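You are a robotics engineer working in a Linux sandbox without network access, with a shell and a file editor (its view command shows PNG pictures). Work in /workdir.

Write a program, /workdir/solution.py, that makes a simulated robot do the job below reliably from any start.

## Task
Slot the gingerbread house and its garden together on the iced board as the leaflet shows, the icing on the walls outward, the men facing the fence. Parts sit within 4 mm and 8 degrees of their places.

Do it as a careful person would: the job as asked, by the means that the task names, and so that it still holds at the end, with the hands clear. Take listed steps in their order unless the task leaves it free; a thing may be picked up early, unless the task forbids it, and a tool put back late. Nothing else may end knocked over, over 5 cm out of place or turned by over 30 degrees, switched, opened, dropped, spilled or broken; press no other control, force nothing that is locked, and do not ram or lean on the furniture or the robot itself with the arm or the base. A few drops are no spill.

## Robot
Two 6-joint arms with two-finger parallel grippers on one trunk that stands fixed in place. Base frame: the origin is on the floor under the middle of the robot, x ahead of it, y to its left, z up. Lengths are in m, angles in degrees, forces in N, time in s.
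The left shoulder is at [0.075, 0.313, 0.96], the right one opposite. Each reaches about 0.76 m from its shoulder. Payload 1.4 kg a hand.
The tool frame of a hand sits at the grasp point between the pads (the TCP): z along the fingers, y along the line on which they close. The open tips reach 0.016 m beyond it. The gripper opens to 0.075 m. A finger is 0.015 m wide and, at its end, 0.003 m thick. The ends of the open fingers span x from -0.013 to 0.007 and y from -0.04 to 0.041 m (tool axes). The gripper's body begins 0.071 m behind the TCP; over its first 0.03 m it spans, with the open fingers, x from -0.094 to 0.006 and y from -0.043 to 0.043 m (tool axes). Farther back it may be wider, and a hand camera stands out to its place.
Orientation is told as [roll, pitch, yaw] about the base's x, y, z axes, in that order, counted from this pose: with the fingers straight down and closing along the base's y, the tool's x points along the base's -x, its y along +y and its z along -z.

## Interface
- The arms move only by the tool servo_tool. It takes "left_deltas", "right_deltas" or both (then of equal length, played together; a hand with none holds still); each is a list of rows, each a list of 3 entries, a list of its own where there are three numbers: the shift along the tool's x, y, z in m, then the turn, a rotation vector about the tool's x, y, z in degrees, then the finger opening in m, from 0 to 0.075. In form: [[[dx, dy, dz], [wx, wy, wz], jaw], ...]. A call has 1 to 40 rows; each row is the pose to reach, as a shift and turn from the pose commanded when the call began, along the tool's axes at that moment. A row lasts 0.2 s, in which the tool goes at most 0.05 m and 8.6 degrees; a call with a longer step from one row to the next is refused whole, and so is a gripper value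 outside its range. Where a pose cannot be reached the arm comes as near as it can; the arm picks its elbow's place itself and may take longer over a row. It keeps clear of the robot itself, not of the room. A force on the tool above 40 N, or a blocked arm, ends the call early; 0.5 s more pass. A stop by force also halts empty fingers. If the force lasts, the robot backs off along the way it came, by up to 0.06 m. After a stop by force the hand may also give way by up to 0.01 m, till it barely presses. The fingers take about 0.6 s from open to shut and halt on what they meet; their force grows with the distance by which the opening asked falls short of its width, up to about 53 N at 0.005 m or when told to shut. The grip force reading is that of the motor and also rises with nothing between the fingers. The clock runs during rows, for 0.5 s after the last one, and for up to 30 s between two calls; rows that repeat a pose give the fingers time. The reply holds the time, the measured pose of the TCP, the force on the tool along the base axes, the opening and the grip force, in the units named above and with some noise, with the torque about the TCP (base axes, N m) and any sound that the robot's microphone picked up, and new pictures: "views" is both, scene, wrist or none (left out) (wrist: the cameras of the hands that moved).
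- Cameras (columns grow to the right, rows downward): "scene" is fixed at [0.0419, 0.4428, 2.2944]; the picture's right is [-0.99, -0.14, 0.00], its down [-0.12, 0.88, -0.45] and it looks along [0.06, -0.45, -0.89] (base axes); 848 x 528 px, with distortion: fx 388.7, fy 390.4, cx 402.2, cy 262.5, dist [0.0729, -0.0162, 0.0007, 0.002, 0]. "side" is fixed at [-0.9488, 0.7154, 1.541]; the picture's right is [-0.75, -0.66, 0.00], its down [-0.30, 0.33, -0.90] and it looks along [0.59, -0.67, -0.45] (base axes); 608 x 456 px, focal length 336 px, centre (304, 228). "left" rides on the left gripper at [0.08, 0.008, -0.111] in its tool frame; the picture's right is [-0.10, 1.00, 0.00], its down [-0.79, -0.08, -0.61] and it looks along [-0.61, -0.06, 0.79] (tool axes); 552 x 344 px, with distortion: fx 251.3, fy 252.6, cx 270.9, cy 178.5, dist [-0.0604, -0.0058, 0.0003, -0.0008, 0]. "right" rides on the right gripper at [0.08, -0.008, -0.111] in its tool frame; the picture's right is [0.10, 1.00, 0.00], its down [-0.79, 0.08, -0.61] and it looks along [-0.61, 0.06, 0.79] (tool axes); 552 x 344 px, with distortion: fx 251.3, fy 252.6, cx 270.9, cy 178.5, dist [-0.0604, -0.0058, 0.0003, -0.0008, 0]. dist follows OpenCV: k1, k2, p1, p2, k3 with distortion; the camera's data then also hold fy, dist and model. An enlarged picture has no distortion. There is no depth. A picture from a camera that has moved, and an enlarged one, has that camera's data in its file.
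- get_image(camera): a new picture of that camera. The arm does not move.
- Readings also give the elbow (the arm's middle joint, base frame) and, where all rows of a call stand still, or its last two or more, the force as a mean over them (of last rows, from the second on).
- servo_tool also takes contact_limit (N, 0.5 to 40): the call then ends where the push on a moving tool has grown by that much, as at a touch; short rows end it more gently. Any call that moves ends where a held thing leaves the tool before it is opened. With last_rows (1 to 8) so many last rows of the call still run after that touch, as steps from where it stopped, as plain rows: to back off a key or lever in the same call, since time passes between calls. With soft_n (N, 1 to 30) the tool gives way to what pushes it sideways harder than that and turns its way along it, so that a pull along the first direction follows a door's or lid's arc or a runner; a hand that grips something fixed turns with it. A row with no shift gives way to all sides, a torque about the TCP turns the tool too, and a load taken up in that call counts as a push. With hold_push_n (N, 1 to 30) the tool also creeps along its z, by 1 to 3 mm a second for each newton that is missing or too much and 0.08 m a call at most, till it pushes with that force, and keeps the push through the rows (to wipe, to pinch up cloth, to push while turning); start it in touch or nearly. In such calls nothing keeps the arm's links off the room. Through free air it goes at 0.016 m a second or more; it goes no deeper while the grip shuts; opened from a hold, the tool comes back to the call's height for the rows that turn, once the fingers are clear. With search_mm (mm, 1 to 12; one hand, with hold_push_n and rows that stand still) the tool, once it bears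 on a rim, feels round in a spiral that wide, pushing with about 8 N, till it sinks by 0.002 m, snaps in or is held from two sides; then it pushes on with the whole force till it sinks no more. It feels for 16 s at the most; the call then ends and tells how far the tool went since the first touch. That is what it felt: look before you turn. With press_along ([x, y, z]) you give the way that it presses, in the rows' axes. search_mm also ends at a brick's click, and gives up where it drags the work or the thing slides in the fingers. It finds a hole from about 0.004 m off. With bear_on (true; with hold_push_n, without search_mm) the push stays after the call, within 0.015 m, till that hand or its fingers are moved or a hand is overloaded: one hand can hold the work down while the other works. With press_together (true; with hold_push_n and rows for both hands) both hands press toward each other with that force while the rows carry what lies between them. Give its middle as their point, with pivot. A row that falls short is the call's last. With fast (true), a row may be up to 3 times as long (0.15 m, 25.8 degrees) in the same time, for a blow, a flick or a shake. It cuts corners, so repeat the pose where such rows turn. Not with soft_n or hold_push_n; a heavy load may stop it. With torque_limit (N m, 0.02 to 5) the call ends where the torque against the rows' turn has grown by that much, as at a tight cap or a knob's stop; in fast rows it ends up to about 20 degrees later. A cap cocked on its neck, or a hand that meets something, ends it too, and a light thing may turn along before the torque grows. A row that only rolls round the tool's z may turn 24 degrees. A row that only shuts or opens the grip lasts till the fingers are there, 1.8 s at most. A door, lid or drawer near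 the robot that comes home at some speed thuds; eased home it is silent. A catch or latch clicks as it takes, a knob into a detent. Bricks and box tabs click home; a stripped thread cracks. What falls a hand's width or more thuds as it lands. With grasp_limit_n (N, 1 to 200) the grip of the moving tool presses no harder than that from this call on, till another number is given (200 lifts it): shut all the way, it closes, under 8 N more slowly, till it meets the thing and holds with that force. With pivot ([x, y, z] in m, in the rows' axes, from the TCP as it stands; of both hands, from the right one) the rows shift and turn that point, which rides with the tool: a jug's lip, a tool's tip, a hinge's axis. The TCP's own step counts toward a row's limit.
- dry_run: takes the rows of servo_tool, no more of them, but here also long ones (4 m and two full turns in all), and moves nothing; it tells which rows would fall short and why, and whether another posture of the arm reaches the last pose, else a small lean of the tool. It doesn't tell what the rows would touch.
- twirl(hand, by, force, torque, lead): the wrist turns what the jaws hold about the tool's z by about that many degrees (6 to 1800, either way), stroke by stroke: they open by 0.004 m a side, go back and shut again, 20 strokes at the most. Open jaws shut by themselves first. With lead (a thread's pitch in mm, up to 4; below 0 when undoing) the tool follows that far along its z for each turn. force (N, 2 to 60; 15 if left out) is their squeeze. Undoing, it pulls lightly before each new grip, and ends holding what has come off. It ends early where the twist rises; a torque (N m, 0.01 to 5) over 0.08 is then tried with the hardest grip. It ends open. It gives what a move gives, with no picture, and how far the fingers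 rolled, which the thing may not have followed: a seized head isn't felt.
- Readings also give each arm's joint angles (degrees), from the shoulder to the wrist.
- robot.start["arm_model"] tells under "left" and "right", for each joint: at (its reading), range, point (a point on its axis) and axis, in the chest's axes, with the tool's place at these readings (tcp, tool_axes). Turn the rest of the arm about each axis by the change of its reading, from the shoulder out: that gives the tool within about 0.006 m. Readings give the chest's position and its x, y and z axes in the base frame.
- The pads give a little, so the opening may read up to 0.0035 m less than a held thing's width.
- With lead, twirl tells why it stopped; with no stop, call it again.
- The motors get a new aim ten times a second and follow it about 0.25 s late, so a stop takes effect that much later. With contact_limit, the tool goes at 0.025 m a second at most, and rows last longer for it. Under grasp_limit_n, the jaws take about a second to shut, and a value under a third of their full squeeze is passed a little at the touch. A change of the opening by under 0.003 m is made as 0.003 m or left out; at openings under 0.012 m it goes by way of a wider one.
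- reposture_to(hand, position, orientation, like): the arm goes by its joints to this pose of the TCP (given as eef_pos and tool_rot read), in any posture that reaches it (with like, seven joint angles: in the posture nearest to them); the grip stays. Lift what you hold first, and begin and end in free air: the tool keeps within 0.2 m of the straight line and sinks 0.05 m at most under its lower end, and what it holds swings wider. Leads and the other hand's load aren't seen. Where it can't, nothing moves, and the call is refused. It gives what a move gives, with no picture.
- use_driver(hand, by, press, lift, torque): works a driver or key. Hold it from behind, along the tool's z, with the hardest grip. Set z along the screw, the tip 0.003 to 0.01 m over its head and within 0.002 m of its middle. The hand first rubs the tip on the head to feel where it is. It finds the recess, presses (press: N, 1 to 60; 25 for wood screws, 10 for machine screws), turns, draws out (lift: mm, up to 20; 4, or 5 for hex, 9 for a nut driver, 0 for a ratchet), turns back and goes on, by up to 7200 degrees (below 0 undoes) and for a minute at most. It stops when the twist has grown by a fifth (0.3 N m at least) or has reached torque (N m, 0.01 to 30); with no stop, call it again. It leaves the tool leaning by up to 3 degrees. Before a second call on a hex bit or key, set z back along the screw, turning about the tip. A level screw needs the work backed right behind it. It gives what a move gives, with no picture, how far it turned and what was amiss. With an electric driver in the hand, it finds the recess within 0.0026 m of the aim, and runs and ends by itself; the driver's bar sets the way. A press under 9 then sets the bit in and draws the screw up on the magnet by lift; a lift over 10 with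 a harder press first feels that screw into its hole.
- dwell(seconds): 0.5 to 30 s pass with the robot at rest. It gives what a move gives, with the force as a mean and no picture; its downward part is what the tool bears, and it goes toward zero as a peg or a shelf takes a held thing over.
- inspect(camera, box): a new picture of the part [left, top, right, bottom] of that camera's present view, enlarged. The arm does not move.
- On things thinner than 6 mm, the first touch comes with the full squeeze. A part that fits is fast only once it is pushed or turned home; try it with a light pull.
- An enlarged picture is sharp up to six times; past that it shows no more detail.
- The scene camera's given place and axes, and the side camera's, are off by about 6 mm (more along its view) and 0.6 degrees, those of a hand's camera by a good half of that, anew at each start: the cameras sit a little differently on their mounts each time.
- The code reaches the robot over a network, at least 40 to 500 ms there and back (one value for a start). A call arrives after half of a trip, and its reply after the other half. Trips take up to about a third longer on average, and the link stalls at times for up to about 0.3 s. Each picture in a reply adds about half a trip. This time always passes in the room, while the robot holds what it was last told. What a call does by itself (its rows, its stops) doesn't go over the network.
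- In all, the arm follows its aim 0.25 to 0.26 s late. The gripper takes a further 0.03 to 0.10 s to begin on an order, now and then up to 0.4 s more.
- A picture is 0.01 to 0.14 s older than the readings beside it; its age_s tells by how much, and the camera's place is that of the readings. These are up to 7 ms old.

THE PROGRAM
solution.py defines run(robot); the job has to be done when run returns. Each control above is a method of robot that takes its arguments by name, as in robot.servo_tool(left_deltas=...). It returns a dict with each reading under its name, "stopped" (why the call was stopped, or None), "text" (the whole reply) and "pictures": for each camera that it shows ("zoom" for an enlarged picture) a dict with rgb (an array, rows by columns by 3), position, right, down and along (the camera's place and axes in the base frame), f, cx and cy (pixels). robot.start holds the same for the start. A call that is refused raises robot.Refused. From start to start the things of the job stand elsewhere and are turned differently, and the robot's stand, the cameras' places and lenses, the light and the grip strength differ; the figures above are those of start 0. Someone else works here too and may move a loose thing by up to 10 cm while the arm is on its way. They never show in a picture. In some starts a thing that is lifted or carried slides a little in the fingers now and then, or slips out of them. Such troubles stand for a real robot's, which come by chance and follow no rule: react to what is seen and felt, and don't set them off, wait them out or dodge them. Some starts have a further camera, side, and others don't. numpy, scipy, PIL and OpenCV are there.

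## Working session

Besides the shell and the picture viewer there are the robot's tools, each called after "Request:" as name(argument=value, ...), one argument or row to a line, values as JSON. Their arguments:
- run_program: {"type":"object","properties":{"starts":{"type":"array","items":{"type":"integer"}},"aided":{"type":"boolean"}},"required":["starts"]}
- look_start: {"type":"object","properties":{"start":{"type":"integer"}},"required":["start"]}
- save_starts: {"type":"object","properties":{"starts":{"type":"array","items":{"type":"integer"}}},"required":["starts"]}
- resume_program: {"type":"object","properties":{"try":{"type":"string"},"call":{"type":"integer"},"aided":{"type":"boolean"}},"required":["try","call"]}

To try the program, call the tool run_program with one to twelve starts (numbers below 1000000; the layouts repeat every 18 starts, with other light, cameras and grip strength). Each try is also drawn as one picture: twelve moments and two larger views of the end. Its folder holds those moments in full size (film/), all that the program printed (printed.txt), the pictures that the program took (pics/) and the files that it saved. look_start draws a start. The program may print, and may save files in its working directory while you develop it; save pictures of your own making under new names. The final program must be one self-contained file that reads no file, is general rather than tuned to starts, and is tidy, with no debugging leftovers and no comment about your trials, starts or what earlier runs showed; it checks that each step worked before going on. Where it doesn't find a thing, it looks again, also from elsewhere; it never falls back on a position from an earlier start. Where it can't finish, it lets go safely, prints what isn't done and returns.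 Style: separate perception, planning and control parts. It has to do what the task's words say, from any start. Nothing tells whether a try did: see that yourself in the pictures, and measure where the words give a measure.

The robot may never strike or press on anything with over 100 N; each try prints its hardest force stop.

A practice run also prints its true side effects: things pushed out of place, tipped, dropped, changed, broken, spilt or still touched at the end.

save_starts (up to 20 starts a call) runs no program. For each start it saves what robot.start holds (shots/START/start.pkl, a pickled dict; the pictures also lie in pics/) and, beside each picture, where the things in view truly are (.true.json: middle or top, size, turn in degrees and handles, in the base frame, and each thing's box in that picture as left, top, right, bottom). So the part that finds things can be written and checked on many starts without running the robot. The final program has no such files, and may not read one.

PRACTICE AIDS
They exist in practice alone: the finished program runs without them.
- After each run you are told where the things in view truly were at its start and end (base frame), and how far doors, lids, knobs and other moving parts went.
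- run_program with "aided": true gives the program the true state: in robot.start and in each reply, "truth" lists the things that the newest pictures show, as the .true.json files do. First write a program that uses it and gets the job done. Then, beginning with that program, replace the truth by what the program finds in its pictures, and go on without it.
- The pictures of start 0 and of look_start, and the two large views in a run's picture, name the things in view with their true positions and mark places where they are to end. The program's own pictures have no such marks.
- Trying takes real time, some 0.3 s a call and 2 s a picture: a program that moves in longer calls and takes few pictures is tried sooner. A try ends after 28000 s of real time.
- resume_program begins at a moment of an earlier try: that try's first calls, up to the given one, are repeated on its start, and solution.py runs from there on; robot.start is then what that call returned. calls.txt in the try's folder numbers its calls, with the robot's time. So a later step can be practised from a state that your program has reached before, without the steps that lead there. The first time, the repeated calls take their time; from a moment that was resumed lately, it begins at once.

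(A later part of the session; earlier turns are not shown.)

```bash
cd /workdir && cat src/f_control.py
```

```text
# ======================================================================================
# Control
# ======================================================================================

FRICTION = np.array([0.38, 0.79, 0.9, 0.74, 0.65, 0.68]) * DEG
SAG = np.array([0, 0.11, 0.14, 0.04, 0, 0]) * DEG
BACKLASH = np.array([0.16, 0.07, 0.03, 0.08, 0.1, 0.1]) * DEG
STIFFNESS = np.array([80, 80, 80, 10, 10, 10])
TOUCH_FORCE, SLAB_GRIP_FORCE = 7, 50
# The narrowest opening at which the fingers stop without touching: they hold a biscuit between them as in a cage.
CAGE = 0.0122


class Friction:
    """By how much each joint trails its command. A Kalman filter learns how that differs from the usual: as a part
    that stays the same and as a part that goes with the way in which the joint turns."""

    def __init__(self):
        self.extra, self.covariance = np.zeros((6, 2)), np.array([np.eye(2)] * 6) * (0.15 * DEG) ** 2

    def lag(self, joints, way):
        """The shoulder and the wrist trail more as they bear more."""
        upper_arm, hand = np.sin(joints[1]), np.sin(joints[1:4].sum())
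        band = FRICTION + np.array([0, 0.83 * upper_arm + 0.18 * hand, 0, 0.4 * hand, 0, 0]) * DEG
        return self.extra[:, 0] - SAG + way * (band + self.extra[:, 1])

    def learn(self, way, short):
        """A move in free air has ended so far short of its aim."""
        slopes = np.c_[np.ones(6), way] * (np.abs(way) > 0.99)[:, None]
        self.covariance += np.eye(2) * (0.01 * DEG) ** 2
        shared = (self.covariance @ slopes[..., None])[..., 0]
        variance = np.maximum((shared * slopes).sum(1) + (0.14 * DEG) ** 2, (short / 2.5) ** 2)
        self.extra += shared * (short / variance)[:, None]
        self.covariance -= shared[:, :, None] * shared[:, None] / variance[:, None, None]


class Arm:
    """One arm. Goals are true poses of the tool; joint offsets, backlash and friction are allowed for here.
    `told` holds the last command of each arm. The arms share it, as a stop of one cancels the commands of both."""

    def __init__(self, robot, name, told):
        self.robot, self.name, self.side, self.told = robot, name, SIDES[name], told
        self.tool = Body(name + " hand", GRIPPER)
        self.camera = Body("camera", None, CAMERA_MOUNTS[name], self.tool)
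        self.hold = Body("hold", None, None, self.tool)
        self.offsets, self.residual = np.zeros(6), np.eye(4)
        self.play, self.friction = np.zeros(6), Friction()
        self.motors = joint_angles(self.side, self._reported(robot.start))
        self.jaw, self.squeeze = WIDE_OPEN, TOUCH_FORCE
        self.load = self.pinch = self.way_out = None
        self.read(robot.start)

    @property
    def links(self):
        return self.motors - self.play

    @property
    def joints(self):
        return self.links + self.offsets

    @property
    def held(self):
        """The pose of the held part in the tool's frame."""
        return self.hold.local @ self.load.local

    def _reported(self, reply):
        roll, pitch, yaw = np.array(reply[self.name + "_tool_rot"]) * DEG
        return pose(*reply[self.name + "_eef_pos"], yaw, pitch, roll) @ FINGERS_DOWN

    def _turn_motors(self, motors):
        self.play = np.clip(self.play + motors - self.motors, -BACKLASH, BACKLASH)
        self.motors = motors

    def read(self, reply):
        self._turn_motors(joint_angles(self.side, self._reported(reply)))
        self.opening = reply[self.name + "_grip_width"]
        self.reckon()

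    def reckon(self):
        """Set the tool's pose from the joints and from what the last picture showed."""
        self.tool.local = tool_pose(self.side, self.joints) @ self.residual

    def correct(self, T):
        """A picture shows that the tool is at this pose."""
        self.residual = inverse(tool_pose(self.side, self.joints)) @ T
        self.reckon()

    def solve(self, T):
        """Joint angles for one pose of the tool or for an array of them."""
        return joint_angles(self.side, T @ inverse(self.residual))

    def margin(self, joints):
        """Degrees by which the joints keep off their stops, or as much as the hand's room from the trunk is worth."""
        motors = joints - self.offsets
        return np.min([joint_margin(motors), joint_margin(joints) + 3, trunk_room(self.side, motors) * 650 - 4], axis=0)

    def within_range(self, joints):
        return np.clip(joints, *(JOINT_RANGE + [3 * DEG, -3 * DEG] + self.offsets[:, None]).T)

    def _take_command(self):
        """Rows count from the commanded pose, so make that known: command the pose at which the arm is."""
        self.told[self] = self.motors - SAG
        T = tool_pose(self.side, self.told[self])
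        angles = Rotation.from_matrix((T @ FINGERS_DOWN)[:3, :3]).as_euler("xyz", degrees=True)
        try:
            self.read(self.robot.reposture_to(hand=self.name, position=T[:3, 3].tolist(), orientation=angles.tolist()))
        except self.robot.Refused:
            pass

    def _send(self, commands):
        """Play joint commands, a row each, or more rows where a step is too long for one."""
        if self not in self.told:
            self._take_command()
        rows = [self.told[self]]
        for command in np.clip(commands, *(JOINT_RANGE + [0.5 * DEG, -0.5 * DEG]).T):
            step = gap(*tool_pose(self.side, np.array([rows[-1], command])))
            count = 1 + int(max(np.linalg.norm(step[:3]) / 0.044, np.linalg.norm(step[3:]) / (7.6 * DEG)))
            rows += list(np.linspace(rows[-1], command, count + 1)[1:])
        for first in range(1, len(rows), 40):
            origin, *poses = tool_pose(self.side, np.array(rows[first - 1:first + 40]))
            deltas = [[step[:3].tolist(), (step[3:] / DEG).tolist(), self.jaw]
                      for step in (gap(origin, T) for T in poses)]
            try:
                reply = self.robot.servo_tool(**{self.name + "_deltas": deltas}, views="none",
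                                              grasp_limit_n=self.squeeze)
            except self.robot.Refused as refusal:
                self.told.clear()
                raise Setback(f"the {self.name} arm refused ({refusal})") from None
            if reply["stopped"] or "short" in reply["text"]:
                self.told.clear()
                self.read(reply)
                raise Setback(f"the {self.name} arm stopped ({reply['stopped'] or 'it fell short'})")
        self.told[self] = rows[-1]
        return reply

    def follow(self, path, free=False):
        """Pass through joint angles, a row each. `free` tells that nothing is touched on the way."""
        way, last, motors, commands = np.zeros(6), self.joints, [], []
        for joints in path:
            way = np.clip(way + (joints - last) / (0.1 * DEG), -1, 1)
            motors.append(joints - self.offsets + BACKLASH * way + self.play * (1 - np.abs(way)))
            commands.append(motors[-1] + self.friction.lag(joints, way))
            last = joints
        reply = self._send(commands + commands[-1:])
        for passed in motors[:-2]:
            self._turn_motors(passed)
        self.read(reply)
        if free:
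            self.friction.learn(way, motors[-1] - self.motors)

    def line(self, goal, pace=0.012, free=False):
        """Go straight to a goal, `pace` metres in a row."""
        start = self.tool.world
        step = gap(start, goal)
        count = 1 + int(max(np.linalg.norm(step[:3]), np.linalg.norm(step[3:]) * 0.12) / pace)
        poses = np.array([start @ from_step(step * k / count) for k in range(1, count + 1)])
        self.follow(self.within_range(self.solve(poses)), free)

    def settle(self, goal, points, tolerance):
        """In free air, bring points that ride on the tool to their places at `goal`."""
        for _ in range(2):
            if np.linalg.norm(apply(goal, points) - apply(self.tool.world, points), axis=1).max() > tolerance:
                self.line(goal, free=True)

    def push(self, point, steps):
        """Pass through (pose, force, rows): at each pose, press on with the force at a point that rides on the tool."""
        path = [self.joints]
        for T, force, rows in steps:
            joints, local = self.solve(T), force @ T[:3, :3]
            bend = np.r_[local, np.cross(point, local)] @ jacobian(self.side, joints) / STIFFNESS
            path += list(np.linspace(path[-1], joints + bend, rows + 1)[1:])
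        self.follow(self.within_range(np.array(path[1:])))

    def drag(self, poses):
        """Take something that slides on the table through poses of the tool, pulling harder where it trails."""
        pull, limit = np.zeros(3), np.array([18, 18, 2.5])
        for number, T in enumerate([*poses, *[poses[-1]] * 5]):
            goal = self.solve(T)
            slopes = (np.kron(np.eye(2), T[:3, :3]) @ jacobian(self.side, goal))[[0, 1, 5]]
            self.follow(np.linspace(self.joints, goal, 5)[1:] + pull @ slopes / STIFFNESS)
            behind = slopes @ (goal - self.joints)
            if (np.abs(behind) > [0.06, 0.06, 30 * DEG]).any():
                raise Setback("it does not slide")
            if number >= len(poses) - 1 and (np.abs(behind) < [0.005, 0.005, 2 * DEG]).all():
                break
            pull = np.clip(pull + 0.9 * np.linalg.solve(slopes / STIFFNESS @ slopes.T, behind), -limit, limit)

    def shut(self, width, squeeze):
        """Shut the fingers softly on something of this width, and only then squeeze it, step by step."""
        self.set_jaw(0)
        if not self.grips(width):
            raise Setback(f"the fingers shut to {self.opening / MM:.0f} mm instead of {width / MM:.0f}")
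        for self.squeeze in np.linspace(TOUCH_FORCE, squeeze, 4)[1:].tolist():
            self.read(self._send([self.told[self]]))

    def grips(self, width):
        return -0.0045 < self.opening - width < 0.002

    def take(self, part, grip, firmly=True):
        """Shut the fingers on a part that they have come to in a grip, or just cage it. It rides on the tool now."""
        target = part.world @ grip.pose
        if firmly:
            self.shut(grip.pinch.width, grip.pinch.squeeze)
        else:
            self.set_jaw(CAGE)
        off = gap(target, self.tool.world) * [1, 0, 1, 0, 1, 0]
        self.load, self.pinch, self.hold.local = part, grip.pinch, np.eye(4)
        part.parent, part.local, part.seat = self.hold, inverse(grip.pose @ from_step(off)), None

    def reach_in(self, target, clear, play, dip=0.0):
        """Come in on a pose from where it is clear, with the finger tips within `play` of their way."""
        tips, way = np.array([[0, 0, 0.01]]), unit(clear)
        self.line(shifted(target, clear), free=True)
        self.settle(shifted(target, clear), tips, play)
        self.way_out = shifted(target, clear)
        for goal in (shifted(target, clear / 2), target):
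            self.line(goal, pace=0.007)
            if (self.tool.world - goal)[:3, 3] @ way > 0.005:
                raise Setback("the fingers have met something")
        self.settle(shifted(target, -dip * way), tips, 0.0018 - dip / 2)

    def back_out(self):
        """Leave a tight place by the way that was kept for it."""
        if self.way_out is not None:
            way_out, self.way_out = self.way_out, None
            self.line(way_out, pace=0.007)

    def rest(self):
        """Stand still, pushing on nothing."""
        self.read(self._send([self.motors - SAG]))

    def set_jaw(self, opening):
        self.rest()
        self.jaw, self.squeeze = float(min(opening, WIDE_OPEN)), TOUCH_FORCE
        for _ in range(5):
            before = self.opening
            self.read(self._send([self.told[self]]))
            if abs(self.opening - opening) < 0.002 or abs(self.opening - before) < 0.0005:
                break


class Seating:
    """Works a held part down into its place. Heights, shifts and forces are in the axes of that place."""

    PRESS, NUDGE = 1.6, 1.8

    def __init__(self, arm, part, slab, goal):
        self.arm, self.part, self.slab, self.goal = arm, part, slab, goal
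        self.slant, self.aim, self.final = Slant(), np.zeros(3), slab.shape is BOARD
        self.slack = 0.003 if self.final else 0.006

    def tool(self, height, shift=0.0, turn=(0, 0, 0), corner=np.zeros(3)):
        """The tool's pose with the part so high over its place, shifted, and turned about a corner."""
        moved = from_step(np.r_[corner + self.aim + shift + height * UP, turn]) @ pose(*-corner)
        return self.slab.world @ self.goal @ moved @ inverse(self.arm.held)

    def slanted(self, slant, height, share=1.0):
        return self.tool(height, -slant.setbacks.sum(0), slant.turn * share, slant.corner)

    def start(self, height):
        return self.slanted(self.slant, height)

    def offset(self):
        """How far the corner that goes first is from its place."""
        return apply(inverse(self.slab.world @ self.goal) @ self.part.world, self.slant.corner) - self.slant.corner

    def height(self):
        return self.offset()[2]

    def push(self, steps):
        axes = (self.slab.world @ self.goal)[:3, :3]
        self.arm.push(apply(self.arm.held, self.slant.corner), [(T, axes @ force, rows) for T, force, rows in steps])

    def sink(self, level, slant, presses=()):
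        """Go down step by step to a height. Returns False if the part sticks above it, also to a light press
        and to these harder ones."""
        step, forces, stage = max(0.0045, self.part.kind.entry / 6), (0, self.PRESS, *presses), 0
        while self.height() > level + 0.002:
            before, force = self.height(), forces[stage]
            height = max(before - (0.002 if force else step), level - 0.001)
            self.push([(self.slanted(slant, height), -force * UP, 2 if force <= self.PRESS else 4)])
            if before - self.height() > min(step, before - level) / 2:
                stage *= force > self.PRESS
            elif force == forces[-1]:
                return False
            else:
                stage += 1
        return True

    def hover(self):
        """Hold the part, slanted, just over its opening. Returns whether it gets there."""
        height = self.part.kind.entry + 0.005
        self.arm.line(self.start(max(height, self.height() - 0.008)), pace=0.008)
        if not self.sink(height + 0.002, self.slant):
            return False
        self.arm.settle(self.start(height), apply(self.arm.held, self.part.kind.foot), 0.003)
        return True

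    def enter(self):
        """Set the low corner into the opening, slide it up to the sides, and set the part upright."""
        slant, level = self.slant, self.part.kind.entry
        shift, down = -slant.setbacks.sum(0), -self.PRESS * UP
        steps = [(self.start(level - 0.002), 0 * UP, 3), (self.start(level - 0.002), down / 2, 1)]
        for way, setback in zip(slant.ways, slant.setbacks):
            shift = shift + setback + way * MM
            T = self.tool(level - 0.0025, shift, slant.turn, slant.corner)
            steps += [(T, self.NUDGE * way + down / 2, 4), (T, self.NUDGE * way + down / 2, 1),
                      (T, 0.3 * self.NUDGE * way + down, 2)]
        upright = self.tool(level - 0.004, shift, corner=slant.corner)
        self.push(steps + [(upright, 0.3 * self.NUDGE * slant.ways.sum(0) + down, 4)])

    def allow_for_slide(self):
        """A part that meets something just above its opening has slid down in the fingers by so much.
        Returns False if it is too high for that."""
        above = self.height() - self.part.kind.entry
        if 0.003 < above < 0.016:
            down = -above * (self.slab.world @ self.goal)[:3, 2] @ self.arm.tool.world[:3, :3]
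            self.arm.hold.local = shifted(self.arm.hold.local, down)
        return above < 0.016

    def sweep(self, way):
        """A part has come to lie on top of its pegs. Set it down well to one side and slide it across under a light
        press: the pegs go along as far as their play lets them, and then it finds them."""
        way = way * np.copysign(1, self.offset() @ way)
        self.arm.line(self.tool(self.part.kind.entry + 0.005, self.offset() * [1, 1, 0]), pace=0.005)
        self.aim = -0.006 * way
        if self.hover():
            self.sink(0, Slant())
            for reach in np.arange(-2, 15, 4) * MM:
                if self.height() < self.slack or self.offset() @ way < reach - 0.011:
                    break
                onward = self.tool(self.height() - 0.002, reach * way - self.aim)
                self.push([(onward, self.PRESS * (0.4 * way - UP), 5)])
            self.aim = -0.0015 * way
            self.arm.line(self.tool(self.height()), pace=0.003)
            self.sink(0, Slant())

    def work_home(self):
        """Bring the part in; where it sticks, lift it a little and try beside that spot. Returns whether it is home."""
        kind, slides = self.part.kind, len(self.slant.ways) > 0
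        lead = self.final * self.part.follows() @ self.goal[:3, :3] * [1, 1, 0]
        for self.aim in lead + kind.pecks:
            if self.height() < kind.entry - 0.009:
                self.arm.line(self.tool(self.height() + 0.006), pace=0.004)
            elif not (self.hover() or slides and self.allow_for_slide() and self.hover()):
                return False
            elif slides:
                self.enter()
            self.sink(0, Slant(), kind.presses if self.height() < kind.entry + 0.002 else ())
            if self.height() < self.slack:
                return True
        if kind.pegged and self.final:
            self.sweep(kind.ridge)
        return self.height() < self.slack

    def lies_home(self):
        """Whether all of the part's foot is down in its place."""
        foot = self.part.kind.foot
        off = apply(inverse(self.slab.world @ self.goal) @ self.part.world, foot) - foot
        return off[:, 2].max() < self.slack + 0.0005 and np.abs(off).max() < 0.008

    def set_straight(self, past):
        """Bring the top of a part that is home to where it belongs, and with it the parts that it rests on. As these
        have play, go a little past that: by so much at the most."""
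        self.aim, self.slant = np.zeros(3), Slant()
        height = self.height()
        off = (self.arm.tool.world - self.tool(height))[:3, 3] @ (self.slab.world @ self.goal)[:3, :3] * [1, 1, 0]
        self.aim = -unit(off) * min(np.linalg.norm(off) / 4, past)
        for _ in range(3):
            if np.linalg.norm((self.tool(self.height()) - self.arm.tool.world)[:3, 3]) > 0.0013:
                self.arm.line(self.tool(height), pace=0.003)
```

```bash
cd /workdir && sed -n 150,331p src/b_kit.py
```

```text
                    grips.append(spot @ grip)
                    costs.append(0.12 * abs(lean) + 0.08 * max(abs(x) - abs(spots[0][0]), 0))
        self.grips, self.costs = np.array(grips), np.array(costs)
        self.clear = self.way * ((shape.points @ self.way).max() - (self.grips[:, :3, 3] @ self.way).min() + 0.022)


def by_edges(shape, width, *spots, across=0, spares=(16, 9), tips=5.5):
    """The pinches by which a part is picked up when it lies flat, on its front or on its back. They span much of it,
    as a narrow pinch would squash it out of shape."""
    slip = (4, 1.5, 4), (6, 8, 4)
    return [Pinch(shape, spots, width, 14, (roll, across), (90, 270), 40, spares, -3, slip, tips, 1.5)
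            for roll in (90, -90)]


def by_faces(shape):
    """The pinches of a biscuit by its faces from all round it, beginning at its foot."""
    inside = box_points(*shape.box * [1, 0, 1], 1.5 * MM)
    inside, pinches = inside[shape.distance(inside) < -0.0033] / MM, []
    for pitch in (180, 135, -135, 90, -90, 45, -45):
        depth = inside @ pose(pitch=pitch * DEG)[:3, 2]
        rim = inside[depth > depth.max() - 1][:, ::2]
        shares = np.array([0.5, 0.15, 0.85] if np.ptp(rim, axis=0).max() > 16 else [0.5])
        pinches.append(Pinch(shape, rim[(shares * len(rim)).astype(int)], side=(0, pitch), tilt=45))
    return pinches


class Kind:
    """How one kind of part is held and put in (mm, degrees).

    pinch: how it is held to put it in; edges: how it is picked up if it lies flat. turns, rolls: turns about its z
    and its x that leave it as it was. It comes down along its z: it is clear of everything `rise` above its place,
    and meets its opening `entry` above it, at one of the `slants`. Where it sticks, it is tried at the `pecks` (x, y)
    beside that. pegged: it goes over pegs. presses: the forces to try if it is a tight fit. joint: the point at which
    it meets the parts under it. play: the spread of its pose when it is in its place. leans: how far it may lean once
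    it has tipped in its slot, and upright: how far it may be left leaning. ridge: the axis along which it shifts when
    the gables under it have tipped. stances: the roll and pitch at which it may lie about, the flat one first.
    """

    def __init__(self, shape, pinch, edges=(), slants=(Slant(),), turns=(0,), rolls=(0,), rise=22, entry=SLOT_DEPTH,
                 pecks=(), pegged=False, presses=(), joint=(0, 0, 34), play=((0.5, 0.5, 0.4), (2, 0.4, 0.5)),
                 leans=(6, 12), upright=6, ridge=None,
                 stances=((90, 0), (0, 0), (22, 0), (45, 0), (68, 0), (108, 0), (0, 90))):
        self.shape, self.pinch, self.slants, self.pegged, self.ridge = shape, pinch, slants, pegged, ridge
        self.pinches = [pinch, *(by_faces(shape) if pinch.thin else ()), *edges]
        self.rise, self.entry, self.joint = rise * MM, entry * MM, np.array(joint) * MM
        self.pecks = np.array([(x, y, 0) for x, y in ((0, 0), *pecks)]) * MM
        self.play, self.leans, self.upright, self.presses = spread(*play), np.array(leans) * DEG, upright * DEG, presses
        self.turns = np.array([pose(yaw=turn * DEG, roll=roll * DEG) for turn in turns for roll in rolls])
        corners = box_points(shape.box[0], [*shape.box[1, :2], shape.box[0, 2]], 1)
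        self.foot = np.array([(ROOF_HOLE, y, 0) for y in (-36, 36)]) * MM if pegged else corners
        self.one_sided = len(turns) == 1 and shape is not ROOF
        self.stances = [self._lying(*stance) for stance in stances]
        level = ((0, 0), (90, 0), (-90, 0), (0, 90), (0, -90)) if edges else ((0, 0),)
        self.resting = [self._lying(*stance) for stance in level]

    def _lying(self, roll, pitch):
        """The part's pose when it lies at these angles with its middle over the origin of a level frame."""
        T = pose(pitch=pitch * DEG, roll=roll * DEG)
        return shifted(T, -np.r_[apply(T, self.shape.middle)[:2], apply(T, self.shape.points)[:, 2].min()])

    def leanings(self):
        """The poses, from its seat, in which it may be left when it has tipped, or the parts under it have."""
        if self.ridge is not None:
            return [pose(*self.ridge * shift * MM) for shift in (-4.5, 4.5, -9, 9, -13.5, 13.5)]
        return [pose(z=0.006, roll=side * lean) @ pose(z=-0.006) for lean in self.leans for side in (-1, 1)]

    def hangings(self):
        """The poses, from its seat, in which it may be left too high: all of it, or either end."""
        depth, size = min(self.entry, SLOT_DEPTH * MM), np.ptp(self.shape.box, axis=0)[:2]
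        tip = np.eye(3)[1 - size.argmax()] * min(depth / size.max(), 8 * DEG)
        return [pose(z=depth), *(from_step(np.r_[UP * depth / 2, side * tip]) for side in (0, -1, 1))]


class Part(Body):
    """A piece of the kit. `home` is its place in its hand's rack and `goal` its place on the board, where it may
    rest on other parts and lie over still others. `seat` is the place in which it now sits, if any. It is `checked`
    if it has been seen to sit well on the board since it was last touched."""

    def __init__(self, name, kind, hand, home, goal, rests_on=(), lies_over=()):
        super().__init__(name, kind.shape)
        self.kind, self.hand, self.goal = kind, hand, goal
        self.rests_on, self.covers = rests_on, [*rests_on, *lies_over]
        self.lies = self.shape in (ROOF, RIDGE_STICK)
        self.home = placed(SIDES[hand] * home[0], *home[1:])
        self.found, self.checked, self.lost_at = False, False, None
        self.seat = None if self.lies else self.home

    @property
    def fitted(self):
        return self.seat is not None and self.parent.shape is BOARD

    @property
    def middle(self):
        return apply(self.world, self.shape.middle)

    def follows(self):
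        """The shift by which the parts that it rests on have taken its goal along."""
        point = apply(self.goal, self.kind.joint)
        moves = [apply(each.local @ inverse(each.seat), point) - point for each in self.rests_on if each.fitted]
        return np.mean(moves or [0 * point], axis=0) * [1, 1, 0]

    def misplacement(self):
        """How far its middle is from that of its seat, and the turn between them, in the seat's axes."""
        off, middle = inverse(self.seat) @ self.local, self.shape.middle
        return apply(off, middle) - middle, to_step(off)[3:]

    def is_down(self):
        shift, turn = self.misplacement()
        loose = np.eye(3)[1] if self.kind.ridge is None else self.kind.ridge
        aside = np.linalg.norm((shift * (1 - 0.7 * loose))[:2])
        return abs(shift[2]) < 0.003 and aside < 0.005 and abs(turn[1]) < 6 * DEG

    def sits(self):
        shift, turn = self.misplacement()
        return np.linalg.norm(shift) < 0.003 and np.linalg.norm(turn) < 6 * DEG and abs(turn[0]) < self.kind.upright


def kit_kinds():
    """Each kind of part, by its shape."""
    either_way, any_way, (x_axis, y_axis, _) = (0, 180), range(0, 360, 15), np.eye(3)
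    kinds = [
        *(Kind(shape, Pinch(shape, [(0, 113)]), by_edges(shape, 71.6, (0, 60), (0, 72), spares=(3.4,)),
               EDGES_FIRST, leans=(3.5, 7.5, 11.5), upright=1.75) for shape in (DOOR_GABLE, WINDOW_GABLE)),
        Kind(WALL, Pinch(WALL, [(0, 66), (-12, 66), (12, 66)]), by_edges(WALL, 63.6, (0, 18), (0, 10), spares=(4.5,)),
             [Slant((90, 0, 1, 0))], rise=94, entry=44, pecks=((1.8, 0), (-1.8, 0)),
             play=((0.8, 0.6, 0.6), (1.2, 0.6, 0.6)), upright=3),
        Kind(DOOR, Pinch(DOOR, [(0, 52), (-5, 52), (5, 52), (-9, 50), (9, 50)]),
             by_edges(DOOR, 25, (0, 36), (0, 12)) + by_edges(DOOR, 57, (0, 28.5), across=90),
             corners_first(11.5), either_way),
        Kind(ROOF, Pinch(ROOF, [(KNOB, 23)], 20, 13, headings=any_way, tilt=40, slip=((4, 0.7, 4), (2, 4, 3))),
             rise=24, entry=10, pegged=True, joint=(ROOF_HOLE, 0, 8), play=((1.2, 2.5, 0.8), (0.7, 1.2, 0.8)),
             leans=(), ridge=y_axis, stances=((0, 0), (22, 0), (-22, 0), (0, 22), (0, -22))),
        Kind(RIDGE_STICK,
             Pinch(RIDGE_STICK, [(x, 0) for x in (0, -18, 18, -37, 37, -44, 44)], 12, tilt=40, room=-2.5, tips=5),
             turns=either_way, rolls=(0, -10, 10, -20, 20), rise=20, entry=4, joint=(0, 0, 0),
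             play=((3, 1, 1), (0, 1, 1)), leans=(), ridge=x_axis, stances=((0, 0), (0, 16))),
        Kind(SHORT_TREE, Pinch(SHORT_TREE, [(0, 48), (-17, 42), (17, 42)]),
             by_edges(SHORT_TREE, 56, (0, 21)) + by_edges(SHORT_TREE, 28, (0, 8)) + by_edges(SHORT_TREE, 45.6, (0, 43)),
             corners_first(13), either_way, upright=3),
        Kind(TALL_TREE, Pinch(TALL_TREE, [(0, 76)]),
             by_edges(TALL_TREE, 56, (0, 9)) + by_edges(TALL_TREE, 45.6, (0, 31)) + by_edges(TALL_TREE, 34, (0, 55)),
             turns=either_way, rise=66, entry=56, pecks=((1.6, 1.6), (-1.6, -1.6), (1.6, -1.6), (-1.6, 1.6)),
             play=((0.8, 0.8, 0.5), (1.5, 1.5, 2)), upright=3),
        Kind(MAN, Pinch(MAN, [(0, 68)]),
             by_edges(MAN, 49.4, (0, 48.2)) + by_edges(MAN, 32, (0, 9)) + by_edges(MAN, 23.6, (0, 66)),
             corners_first(15)),
        Kind(FENCE, Pinch(FENCE, [(0, 35)]),
             by_edges(FENCE, 46, (-9.5, 23), (9.5, 23), (-28.5, 23), (28.5, 23), across=90), EDGES_FIRST, either_way),
        Kind(POST, Pinch(POST, [(0, 52)], 12, 24, headings=any_way, tilt=30),
             by_edges(POST, 12, (0, 14), (0, 30), (0, 46), tips=6),
             [Slant((heading, 6, 3, 14)) for heading in range(0, 360, 45)], any_way, pecks=((0, 1.5), (0, -1.5)),
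             play=((0.5, 0.5, 1), (2.5, 2.5, 0)), leans=(), presses=(5, 8, 11, 14))]
    return {kind.shape: kind for kind in kinds}


def kit_parts():
    """All parts, in the order in which the leaflet puts them together."""
    kinds, foot = kit_kinds(), -SLOT_DEPTH
    slope = placed(0, 0, APEX + foot) @ pose(pitch=ROOF_PITCH) @ placed(24.5 - ROOF_HOLE, 0)
    gables = [Part("door gable", kinds[DOOR_GABLE], "left", (0, 0, foot), placed(0, 4, foot)),
              Part("window gable", kinds[WINDOW_GABLE], "right", (0, 0, foot), placed(0, 76, foot, 180))]
    walls = [Part("left wall", kinds[WALL], "left", (0, -60, foot), placed(-40, 40, 0, -90), gables),
             Part("right wall", kinds[WALL], "right", (0, -60, foot), placed(40, 40, 0, 90), gables)]
    door = Part("door", kinds[DOOR], "left", (70, -115, foot), placed(19, -17, foot, 90))
    roofs = [Part("left roof", kinds[ROOF], "left", (0, -190, 0, 0), placed(0, 40, 0, 180) @ slope, gables,
                  [*walls, door])]
    roofs += [Part("right roof", kinds[ROOF], "right", (0, -190, 0, 0), placed(0, 40) @ slope, roofs[:1])]
    trunk = Part("short tree", kinds[SHORT_TREE], "left", (115, 0, foot), placed(-108, 35, foot))
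    return [
        *gables,
        *walls,
        door,
        *roofs,
        Part("ridge stick", kinds[RIDGE_STICK], "right", (115, -195, 6, 90), placed(0, 40, APEX + foot + 7, 90), roofs),
        trunk,
        Part("tall tree", kinds[TALL_TREE], "right", (115, 0, foot), placed(-108, 35, 0, 90), [trunk]),
        Part("left man", kinds[MAN], "left", (115, -60, foot), placed(-70, -45, foot)),
        Part("right man", kinds[MAN], "right", (115, -60, foot), placed(108, 20, foot)),
        Part("left fence", kinds[FENCE], "left", (-15, -115, foot), placed(-88, -90, foot)),
        Part("right fence", kinds[FENCE], "right", (-15, -115, foot), placed(88, -90, foot)),
        Part("left post", kinds[POST], "left", (135, -115, foot), placed(-28, -90, foot)),
        Part("right post", kinds[POST], "right", (135, -115, foot), placed(28, -90, foot))]
```

```bash
cd /workdir && cat src/d_world.py
```

```text
class Estimator:
    """Kalman filter over the arms' joint offsets, the table's height, and the places of the board and the racks."""

    ARM_NOISE = spread(1.3, 0.25)

    def __init__(self, arms, slabs):
        self.arms, self.slabs = arms, slabs
        self.rows = {arm: slice(1 + 6 * k, 7 + 6 * k) for k, arm in enumerate(arms)}
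        self.rows.update({slab: slice(13 + 3 * k, 16 + 3 * k) for k, slab in enumerate(slabs)})
        self.state = np.r_[TABLE_HEIGHT, np.zeros(12 + 3 * len(slabs))]
        self.covariance = np.diag(np.r_[0.015, np.full(12, 3 * DEG), np.zeros(3 * len(slabs))] ** 2)

    @property
    def table(self):
        return self.state[0]

    def _slab_pose(self, state, slab):
        x, y, yaw = state[self.rows[slab]]
        return pose(x, y, state[0] + slab.height, yaw)

    def _expect(self, state, arm, slab):
        """The tool's pose in the slab's frame, and its slopes by the state."""
        poses = [inverse(self._slab_pose(trial, slab)) @ tool_pose(arm.side, arm.links + trial[self.rows[arm]])
                 for trial in np.vstack([state, state + 1e-5 * np.eye(len(state))])]
        return poses[0], np.array([gap(poses[0], T) for T in poses[1:]]).T / 1e-5

    def doubt(self, arm, slab):
        """Six standard deviations of the tool's pose relative to the slab."""
        slopes = self._expect(self.state, arm, slab)[1]
        return np.sqrt(np.diag(slopes @ self.covariance @ slopes.T) + self.ARM_NOISE ** 2)

    def loosen(self, slab, shift, turn):
        """The slab is about where its body is now, but may have moved by so much more."""
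        rows = self.rows[slab]
        self.state[rows] = *slab.local[:2, 3], yaw_of(slab.local)
        self.covariance[rows, rows] += np.diag([shift, shift, turn]) ** 2

    def update(self, arm, slab, covariance):
        """Take in the tool's pose relative to the slab, as a picture has just shown it."""
        seen = inverse(slab.world) @ arm.tool.world
        noise = covariance + np.diag(self.ARM_NOISE ** 2)
        state = self.state
        for number in range(4):
            expected, slopes = self._expect(state, arm, slab)
            surprise = gap(expected, seen) + slopes @ (state - self.state)
            weight = np.linalg.inv(slopes @ self.covariance @ slopes.T + noise)
            if number == 0 and surprise @ weight @ surprise > 22:
                self.loosen(slab, 0.03, 0.2)
                state = self.state
                continue
            gain = self.covariance @ slopes.T @ weight
            state = self.state + gain @ surprise
        self.state, self.covariance = state, self.covariance - gain @ slopes @ self.covariance
        for each in self.slabs:
            each.local = self._slab_pose(state, each)
        for each in self.arms:
            each.offsets = state[self.rows[each]]
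            each.reckon()
        arm.correct(slab.world @ seen)


class World:
    """What the robot knows of the things on the table."""

    def __init__(self, arms):
        self.arms = arms
        self.board = Slab("board", BOARD, 24, BOARD_HANDLES)
        self.racks = {hand: Slab(hand + " rack", RACKS[hand], 17, np.multiply(RACK_HANDLES, [side, 1, 1, 1]))
                      for hand, side in SIDES.items()}
        self.slabs = [self.board, *self.racks.values()]
        self.cradle = Body("cradle", CRADLE, None, self.racks["right"])
        self.parts = kit_parts()
        for part in self.parts:
            if part.seat is not None:
                part.parent, part.local = self.racks[part.hand], part.home
        self.estimator = Estimator(list(arms.values()), self.slabs)
        self.front, self.back, self.unseen, self.disturbed = 0.3, 0.62, 0.15, False

    @property
    def table(self):
        return self.estimator.table

    def other(self, arm):
        return next(each for each in self.arms.values() if each is not arm)

    def holder(self, part):
        return next((arm for arm in self.arms.values() if arm.load is part), None)

    def note_extent(self):
        """All things are found: the table is free between the fronts and the backs of the slabs, and a bit beyond."""
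        for slab in self.slabs:
            slab.lay_at = slab.world
        along = np.concatenate([apply(slab.world, slab.shape.sparse)[:, 0] for slab in self.slabs])
        self.front = min(apply(rack.world, rack.shape.sparse)[:, 0].min() for rack in self.racks.values())
        self.back, self.unseen = along.max() + 0.07, 0

    def scene(self):
        return [body for body in self.slabs + self.parts if body.found] + [arm.tool for arm in self.arms.values()]

    def group(self, slab):
        """The slab and the parts that sit in it."""
        return [slab, *(part for part in self.parts if part.parent is slab and part.seat is not None)]

    def support(self, point):
        """The slab under a point, or None."""
        return next((slab for slab in self.slabs if slab.found and slab.outside(point) < 0), None)

    def nearest_slab(self, point):
        return min((slab for slab in self.slabs if slab.found),
                   key=lambda slab: slab.shape.distance(apply(inverse(slab.world), [point]))[0])

    def floor(self, point):
        slab = self.support(point)
        return self.table + (slab.height if slab else 0)

    def sunk(self, points):
        """The share of the points that are well inside a slab."""
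        return sum(np.mean((slab.outside(points) < -0.002) & (points[:, 2] < slab.world[2, 3] - 0.004))
                   for slab in self.slabs if slab.found)

    def over_floor(self, eye, point, height):
        """The place on the line from an eye through a point that is so high above what lies under it."""
        for slab in (*self.slabs, None):
            level = self.table + (slab.height if slab else 0) + height
            place = eye + (point - eye) * (level - eye[2]) / (point[2] - eye[2])
            if slab is None or self.support(place) is slab:
                return place

    def front_of(self, hand):
        """The middle of the front of a hand's rack, where the loose parts belong."""
        return apply(self.racks[hand].world, np.array([45 * SIDES[hand], -170, 0]) * MM)

    def at_home(self, part):
        return any(near(T, part.world, 8, 10) for T in self.racks[part.hand].world @ part.home @ part.kind.turns)

    def lose(self, part):
        """All that is known of a part now is where it was last."""
        if self.holder(part) is not None:
            self.holder(part).load = None
        part.hang_on(None)
        part.found, part.checked, part.seat, part.lost_at = False, False, None, part.middle

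    def goals(self, part):
        """All poses in which a part is rightly in its place on the board."""
        return self.board.world @ part.goal @ part.kind.turns

    def upon(self, part):
        """The parts on the board that have to come off before this one can."""
        return [other for other in self.parts if other.fitted and part in other.covers]

    def disturb(self, part):
        """A part is worked on at its place on the board: it and all that is joined to it have to be checked anew."""
        joined = {part}
        for each in self.parts * 2:
            if (each.fitted or each is part) and joined & {each, *each.covers}:
                joined |= {each, *each.covers}
        for each in joined:
            each.checked = False
        self.disturbed = True

    def pending(self):
        """The parts that are not known to sit well, in their order. Under a roof that does, the house does too."""
        return [part for part in self.parts if not part.checked
                and (part.lies or not part.fitted or not any(other.lies for other in self.upon(part)))]

    def neighbour(self, part):
        """The nearest part that is within a hand's width of this one and that nothing lies on, or None."""
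        points = apply(part.world, part.shape.sparse)
        gaps = {other: other.shape.distance(apply(inverse(other.world), points)).min()
                for other in self.others(part) if not self.upon(other)}
        return min((other for other in gaps if gaps[other] < 0.05), key=gaps.get, default=None)

    def others(self, part):
        """The parts, other than this one, whose places are known."""
        return [other for other in self.parts if other.found and other is not part]


# Shares of an outline that lie on edges in a picture, and the least share of a biscuit's front that is iced.
PERFECT, SURE, CLEAR, LIKELY, DOUBTFUL = 0.96, 0.8, 0.73, 0.58, 0.4
ICING_SHARE = 0.04


class Eyes:
    """Takes pictures with the hands' cameras and brings the world up to date with them."""

    def __init__(self, robot, world):
        self.robot, self.world = robot, world
        self.balance = {arm: np.ones(3) for arm in world.arms.values()}
        self.latest = {}

    def picture(self, arm):
        reply = self.robot.get_image(camera=arm.name)
        self.latest[arm] = self._develop(arm, reply["pictures"][arm.name])
        return self.latest[arm]

    def enlarged(self, arm, points):
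        """An enlarged picture of the part of the view that holds the points."""
        whole = self.latest[arm]
        size, pixels = np.array([whole.width, whole.height]), whole.project(points)
        pixels = np.clip(pixels, 0, size)
        half = size * np.clip(((np.ptp(pixels, axis=0) + 30) / size).max(), 0.22, 0.6) / 2
        centre = np.clip((pixels.min(0) + pixels.max(0)) / 2, half, size - half)
        reply = self.robot.inspect(camera=arm.name, box=[int(v) for v in (*(centre - half), *(centre + half))])
        return self._develop(arm, reply["pictures"]["zoom"])

    def _develop(self, arm, data):
        picture = Picture(data, arm.camera, self.balance[arm])
        picture.block(arm.tool, arm.opening)
        return picture

    def calibrate(self, arm):
        """Find how the camera sits on the hand from the open fingers in the first picture."""
        picture = self.latest[arm] = Picture(self.robot.start["pictures"][arm.name], arm.camera)
        fingers = [Body("finger", FINGERS[side], pose(y=side * arm.opening / 2), arm.tool) for side in (-1, 1)]
        free = {arm.camera: spread((2.2, 2.2, 5), 0.2)}
        picture.block(arm.tool, None)
        start = Search(picture, arm.tool, fingers, fingers).refine(free, (3, 1.5))
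        Fit([picture], fingers, free, fingers, start, reaches=(5, 3, 2, 2)).adopt()
        picture.block(arm.tool, arm.opening)

    def balance_on_board(self, arm):
        """Take the board's icing in the latest picture for white."""
        picture, grid = self.latest[arm], box_points((-0.1, -0.07, 0), (0.1, 0.07, 0), 0.01)
        pixels = picture.project(apply(self.world.board.world, grid))
        white = np.median(picture.sample(picture.rgb, pixels[picture.shows(pixels)][None])[0], axis=0)
        self.balance[arm] = self.balance[arm] * white.mean() / white

    def _fit_slab(self, arm, slab, doubt, sizes):
        """Fit the hand's pose to a slab and to what sits in it, after a rough search at these sizes."""
        picture, bodies = self.latest[arm], self.world.group(slab)
        scene, free = list({*self.world.scene(), *bodies}), {arm.tool: doubt}
        start = Search(picture, slab, bodies, scene, 240).refine(free, sizes) if sizes else ()
        start = Fit([picture], bodies, free, scene, start, reaches=(8, 5)).poses
        free |= {part: part.kind.play / (1 if part.fitted else 2) for part in bodies[1:]}
        fit = Fit([picture], bodies, free, scene, start, reaches=(4, 3, 2, 2))
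        fit.score = (fit.quality() + fit.quality(slab)) / 2
        return fit

    def _accept(self, arm, slab, fit):
        fit.adopt(arm.tool)
        self.world.estimator.update(arm, slab, fit.covariance[:6, :6])
        for body in self.world.group(slab):
            body.found = True

    def track(self, arm, slab):
        """Find a slab in the latest picture: near where it was, or else where it may have been moved to.
        Returns whether it is there."""
        doubt, fits = self.world.estimator.doubt(arm, slab), []
        for factor, sizes in ((2, ()), (2, (6, 3)), (4, (12, 6, 3))):
            fits.append(self._fit_slab(arm, slab, factor * doubt, sizes))
            if fits[-1].score > SURE:
                break
        fit = best_of(fits)
        if fit.score < SURE and self.find(arm, slab, 0.135, 36 * DEG, fit.score + 0.1):
            return True
        if fit.score > LIKELY:
            self._accept(arm, slab, fit)
        return fit.score > LIKELY

    def find(self, arm, slab, reach, turn, least=0.0):
        """Search the latest picture for a slab, so far from where it is thought to be and turned by so much."""
        before, bodies, fits = slab.local, self.world.group(slab), {}
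        turns = np.arange(-turn, turn + 1e-6, 12 * DEG)
        for _, slab.local in Search(self.latest[arm], slab, bodies, bodies).scan(reach, turns, 15 * MM, 6):
            if len(fits) < 4 or best_of(fits).score < SURE:
                fits[self._fit_slab(arm, slab, spread(20, 4), (12, 6, 3))] = slab.local
        fit = best_of(fits)
        if fit is None or fit.score < max(least, CLEAR):
            slab.local = before
            return False
        slab.local = fits[fit]
        self.world.estimator.loosen(slab, 0.1, 0.5)
        self._accept(arm, slab, fit)
        return True

    def locate(self, arm, slab):
        self.picture(arm)
        return self.track(arm, slab)

    def _fit_lying(self, pictures, part, about, sizes):
        """Fit a part that lies about near a pose: at rest on the floor there, or propped up. One picture hardly tells
        these apart, so the first is favoured unless the second is known already. Returns (score, pose)."""
        picture, frame, middle = pictures[0], Body("frame"), apply(about, part.shape.middle)
        stand_in = Body(part.name, part.shape, None, frame)
        scene = [stand_in, *(body for body in self.world.scene() if body is not part)]
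        rest = max(part.kind.resting, key=lambda T: T[2, :3] @ about[2, :3])
        height, yaw = apply(rest, part.shape.middle)[2], yaw_of(about @ inverse(rest))
        level = pose(*self.world.over_floor(picture.eye, middle, height) - height * UP, yaw)
        propped, found = part.found and part.middle[2] > self.world.floor(part.middle) + height + 0.004, []
        for frame.local, start, free, bonus, search in (
                (level, level @ rest, spread((10, 10, 1), (0.3, 0.3, 10)), 0 if propped else 0.07, True),
                (pose(*middle, yaw), about, spread(9, (8, 8, 10)), 0, True),
                (pose(*middle, yaw), about, spread(6, 6), 0.07 if propped else 0, False)):
            stand_in.local = inverse(frame.local) @ start
            rough = Search(picture, frame, [stand_in], scene).refine({frame: free}, sizes) if search else ()
            fit = Fit(pictures, [stand_in], {frame: free}, scene, rough)
            T = fit.poses[frame] @ stand_in.local
            points = apply(T, part.shape.sparse)
            shown = max((each.shows(each.project(points)) & ~each.hides(points, scene[1:])).mean() for each in pictures)
            score = fit.score + bonus - 0.15 * rising(self.world.sunk(points), 0.03, 0.15)
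            found.append((score * rising(shown, 0.1, 0.4), T))
            if found[0][0] > PERFECT:
                break
        return highest(found)

    def _on_stripes(self, pictures, part, T):
        """The outline of a piece of candy fits almost as well when it is shifted along itself. Returns the pose,
        so shifted from this one, in which it covers the most stripes."""
        size = np.ptp(part.shape.box, axis=0)
        shifts = np.outer(np.arange(-120, 121) * MM, np.eye(3)[size.argmax()])
        points, votes = apply(T, part.shape.middle + shifts), 0
        for picture in pictures:
            pixels = picture.project(points)
            shown = picture.shows(pixels) & ~picture.hides(points, self.world.others(part))
            votes = votes + shown * (picture.sample(picture.share(CANDY), pixels[None])[0] - 0.4)
        covered = np.convolve(votes, np.ones(round(size.max() / MM)), "same")
        return T @ pose(*shifts[np.argmax(covered - 50 * np.abs(shifts).sum(1))])

    def find_loose(self, arm, part, centre, reach):
        """Search the latest picture for a part that lies about. Returns whether it is there."""
        picture, frame, found = self.latest[arm].without(self.world.others(part)), Body("frame"), []
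        for stance in part.kind.stances:
            stand_in, rough = Body(part.name, part.shape, stance, frame), []
            for bearing in range(0, 360, 60):
                frame.local = pose(*centre[:2], self.world.floor(centre), bearing * DEG)
                search = Search(picture, frame, [stand_in], [stand_in])
                rough += search.scan(reach, np.arange(-25, 26, 10) * DEG, 7 * MM, 2)
            found += [self._fit_lying([picture], part, T @ stance, (6, 3)) for _, T in ranked(rough)[:5]]
            if found and highest(found)[0] > SURE:
                break
        distinct = []
        for score, T in ranked(found):
            if score > DOUBTFUL and not any(near(T, each, 10, 15) for each in distinct):
                distinct.append(T)
        return self.refit_loose(arm, part, distinct[:3])

    def refit_loose(self, arm, part, poses, earlier=()):
        """Find a part that lies about near one of some poses, from the latest picture, an enlarged one and earlier
        ones. Returns whether it is there."""
        found = [(0,)]
        for T in poses:
            pictures = [self.enlarged(arm, apply(T, part.shape.sparse)), self.latest[arm], *earlier]
            score, T = self._fit_lying(pictures, part, T, (9, 6, 3))
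            if score > DOUBTFUL and part.shape.colours[0] == CANDY:
                score, T = self._fit_lying(pictures, part, self._on_stripes(pictures, part, T), (3,))
            found.append((score, T, pictures[0]))
            if score > PERFECT:
                break
        if highest(found)[0] < LIKELY:
            return False
        _, T, picture = highest(found)
        part.parent, part.local, part.found, part.seat = None, T, True, None
        part.hang_on(self.world.support(part.middle))
        if part.kind.one_sided and self._turned_round(picture, part):
            part.local = part.local @ pose(yaw=np.pi)
        return True

    def _turned_round(self, picture, part):
        """Whether a picture shows icing on what is taken for the back of a part, or none on its front."""
        facing = unit(apply(inverse(part.world), picture.eye) - part.shape.middle)[1]
        points = box_points(*part.shape.box * [1, 0, 1], MM)
        points = points[part.shape.distance(points) < -0.003] + [0, np.sign(facing) * THICK * MM / 2, 0]
        points = apply(part.world, points)
        pixels = picture.project(points)
        shown = picture.shows(pixels) & ~picture.hides(points, self.world.others(part))
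        if abs(facing) < 0.4 or shown.mean() < 0.75:
            return False
        iced = (picture.sample(picture.share(GINGER), pixels[None, shown]) < 0.5).mean() > ICING_SHARE
        return iced == (facing > 0)

    def refit_held(self, arm, part):
        """Look at a part that the other hand holds, and correct by that where this hand is."""
        picture, scene, free = self.picture(arm), self.world.scene(), {arm.tool: spread(4, 1)}
        start = Search(picture, part, [part], scene).refine(free, (5, 3))
        fit = best_of(Fit([picture], [part], free, scene, each) for each in ((), start))
        if fit.score > LIKELY:
            arm.correct(fit.poses[arm.tool])

    def refit_seated(self, arm, part):
        """Refine the pose of a part in its seat from the latest picture. Returns whether it is there."""
        fit = Fit([self.latest[arm]], [part], {part: part.kind.play}, self.world.scene())
        if fit.score > DOUBTFUL:
            fit.adopt()
        return fit.score > DOUBTFUL

    def examine(self, arm, part):
        """Look closely at a part in its seat, where it may also lean, stand too high or hang askew on one peg.
        Returns how well it is seen."""
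        kind, pictures = part.kind, [self.latest[arm], self.enlarged(arm, apply(part.world, part.shape.sparse))]
        scene, free = self.world.scene(), {part: np.hypot(kind.play, spread((1, 1, 2), 1.5) * (kind.play > 0))}
        fits = [Fit(pictures, [part], free, scene, expected={part: part.seat}, reaches=(5, 3, 2, 2))]
        fits[0].score += 0.03
        for T in [np.eye(4), *kind.leanings(), *kind.hangings()] if fits[0].score < 0.9 else ():
            fits.append(Fit(pictures, [part], free, scene, {part: part.seat @ T}, {part: part.seat @ T}, (5, 3, 2, 2)))
        if kind.pegged and best_of(fits).score < CLEAR:
            start = Search(pictures[1], part, [part], scene).refine({part: spread(6, 7)}, (9, 6, 3))
            fits.append(Fit(pictures, [part], {part: spread(5, 5)}, scene, start))
            fits[-1].score -= 0.08
        fit = best_of(fits)
        if fit.score > DOUBTFUL:
            fit.adopt()
        return fit.score

    def confirm(self, arm, part):
        """Whether the latest picture leaves no doubt that a part sits well."""
        before = part.local
        if self.examine(arm, part) > CLEAR and part.sits():
            return True
        part.local = before
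        return False

    def align(self, arm, watcher, part, slab):
        """Find a slab and how the held part sits in the fingers, from its own hand and from the other one.
        Returns whether the slab is there."""
        viewers = [each for each in (watcher, arm) if each is not None]
        located = {each: inverse(slab.world) @ each.tool.world for each in viewers if self.locate(each, slab)}
        if not located:
            return False
        for each, T in located.items():
            each.correct(slab.world @ T)
        pictures, scene = [self.latest[each] for each in viewers], self.world.scene()
        if watcher is not None:
            pictures.insert(0, self.enlarged(watcher, apply(part.world, part.shape.sparse)))
        face_on = watcher is not None or part.shape is ROOF
        slip = arm.pinch.slip if face_on else spread((0.3, 0.7, 0.3), (0.8, 0.3, 0.8))
        fits = [Fit(pictures, [part], {arm.hold: slip}, scene)]
        fits[0].score += 0.05
        for factor, sizes in ((1, (5, 3)), (2.5, (9, 5, 3))) if face_on else ():
            if best_of(fits).score < SURE:
                start = Search(pictures[0], arm.hold, [part], scene).refine({arm.hold: factor * slip}, sizes)
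                fits.append(Fit(pictures, [part], {arm.hold: slip}, scene, start))
        seen, group = best_of(fits), self.world.group(slab)
        trusted = seen.score > DOUBTFUL
        free = {each.tool: self.world.estimator.doubt(each, slab) for each in viewers}
        free |= {arm.hold: slip * trusted} | {each: each.kind.play for each in group[1:]}
        fit = Fit(pictures, [part, *group] if trusted else group, free, scene, seen.poses if trusted else (),
                  reaches=(3, 2))
        fit.adopt(arm.hold, *(each for each in part.rests_on if each in group and fit.quality(each) > LIKELY
                              and (each.lies or watcher is not None)))
        for each in viewers:
            each.correct(fit.poses[each.tool])
        return True
```

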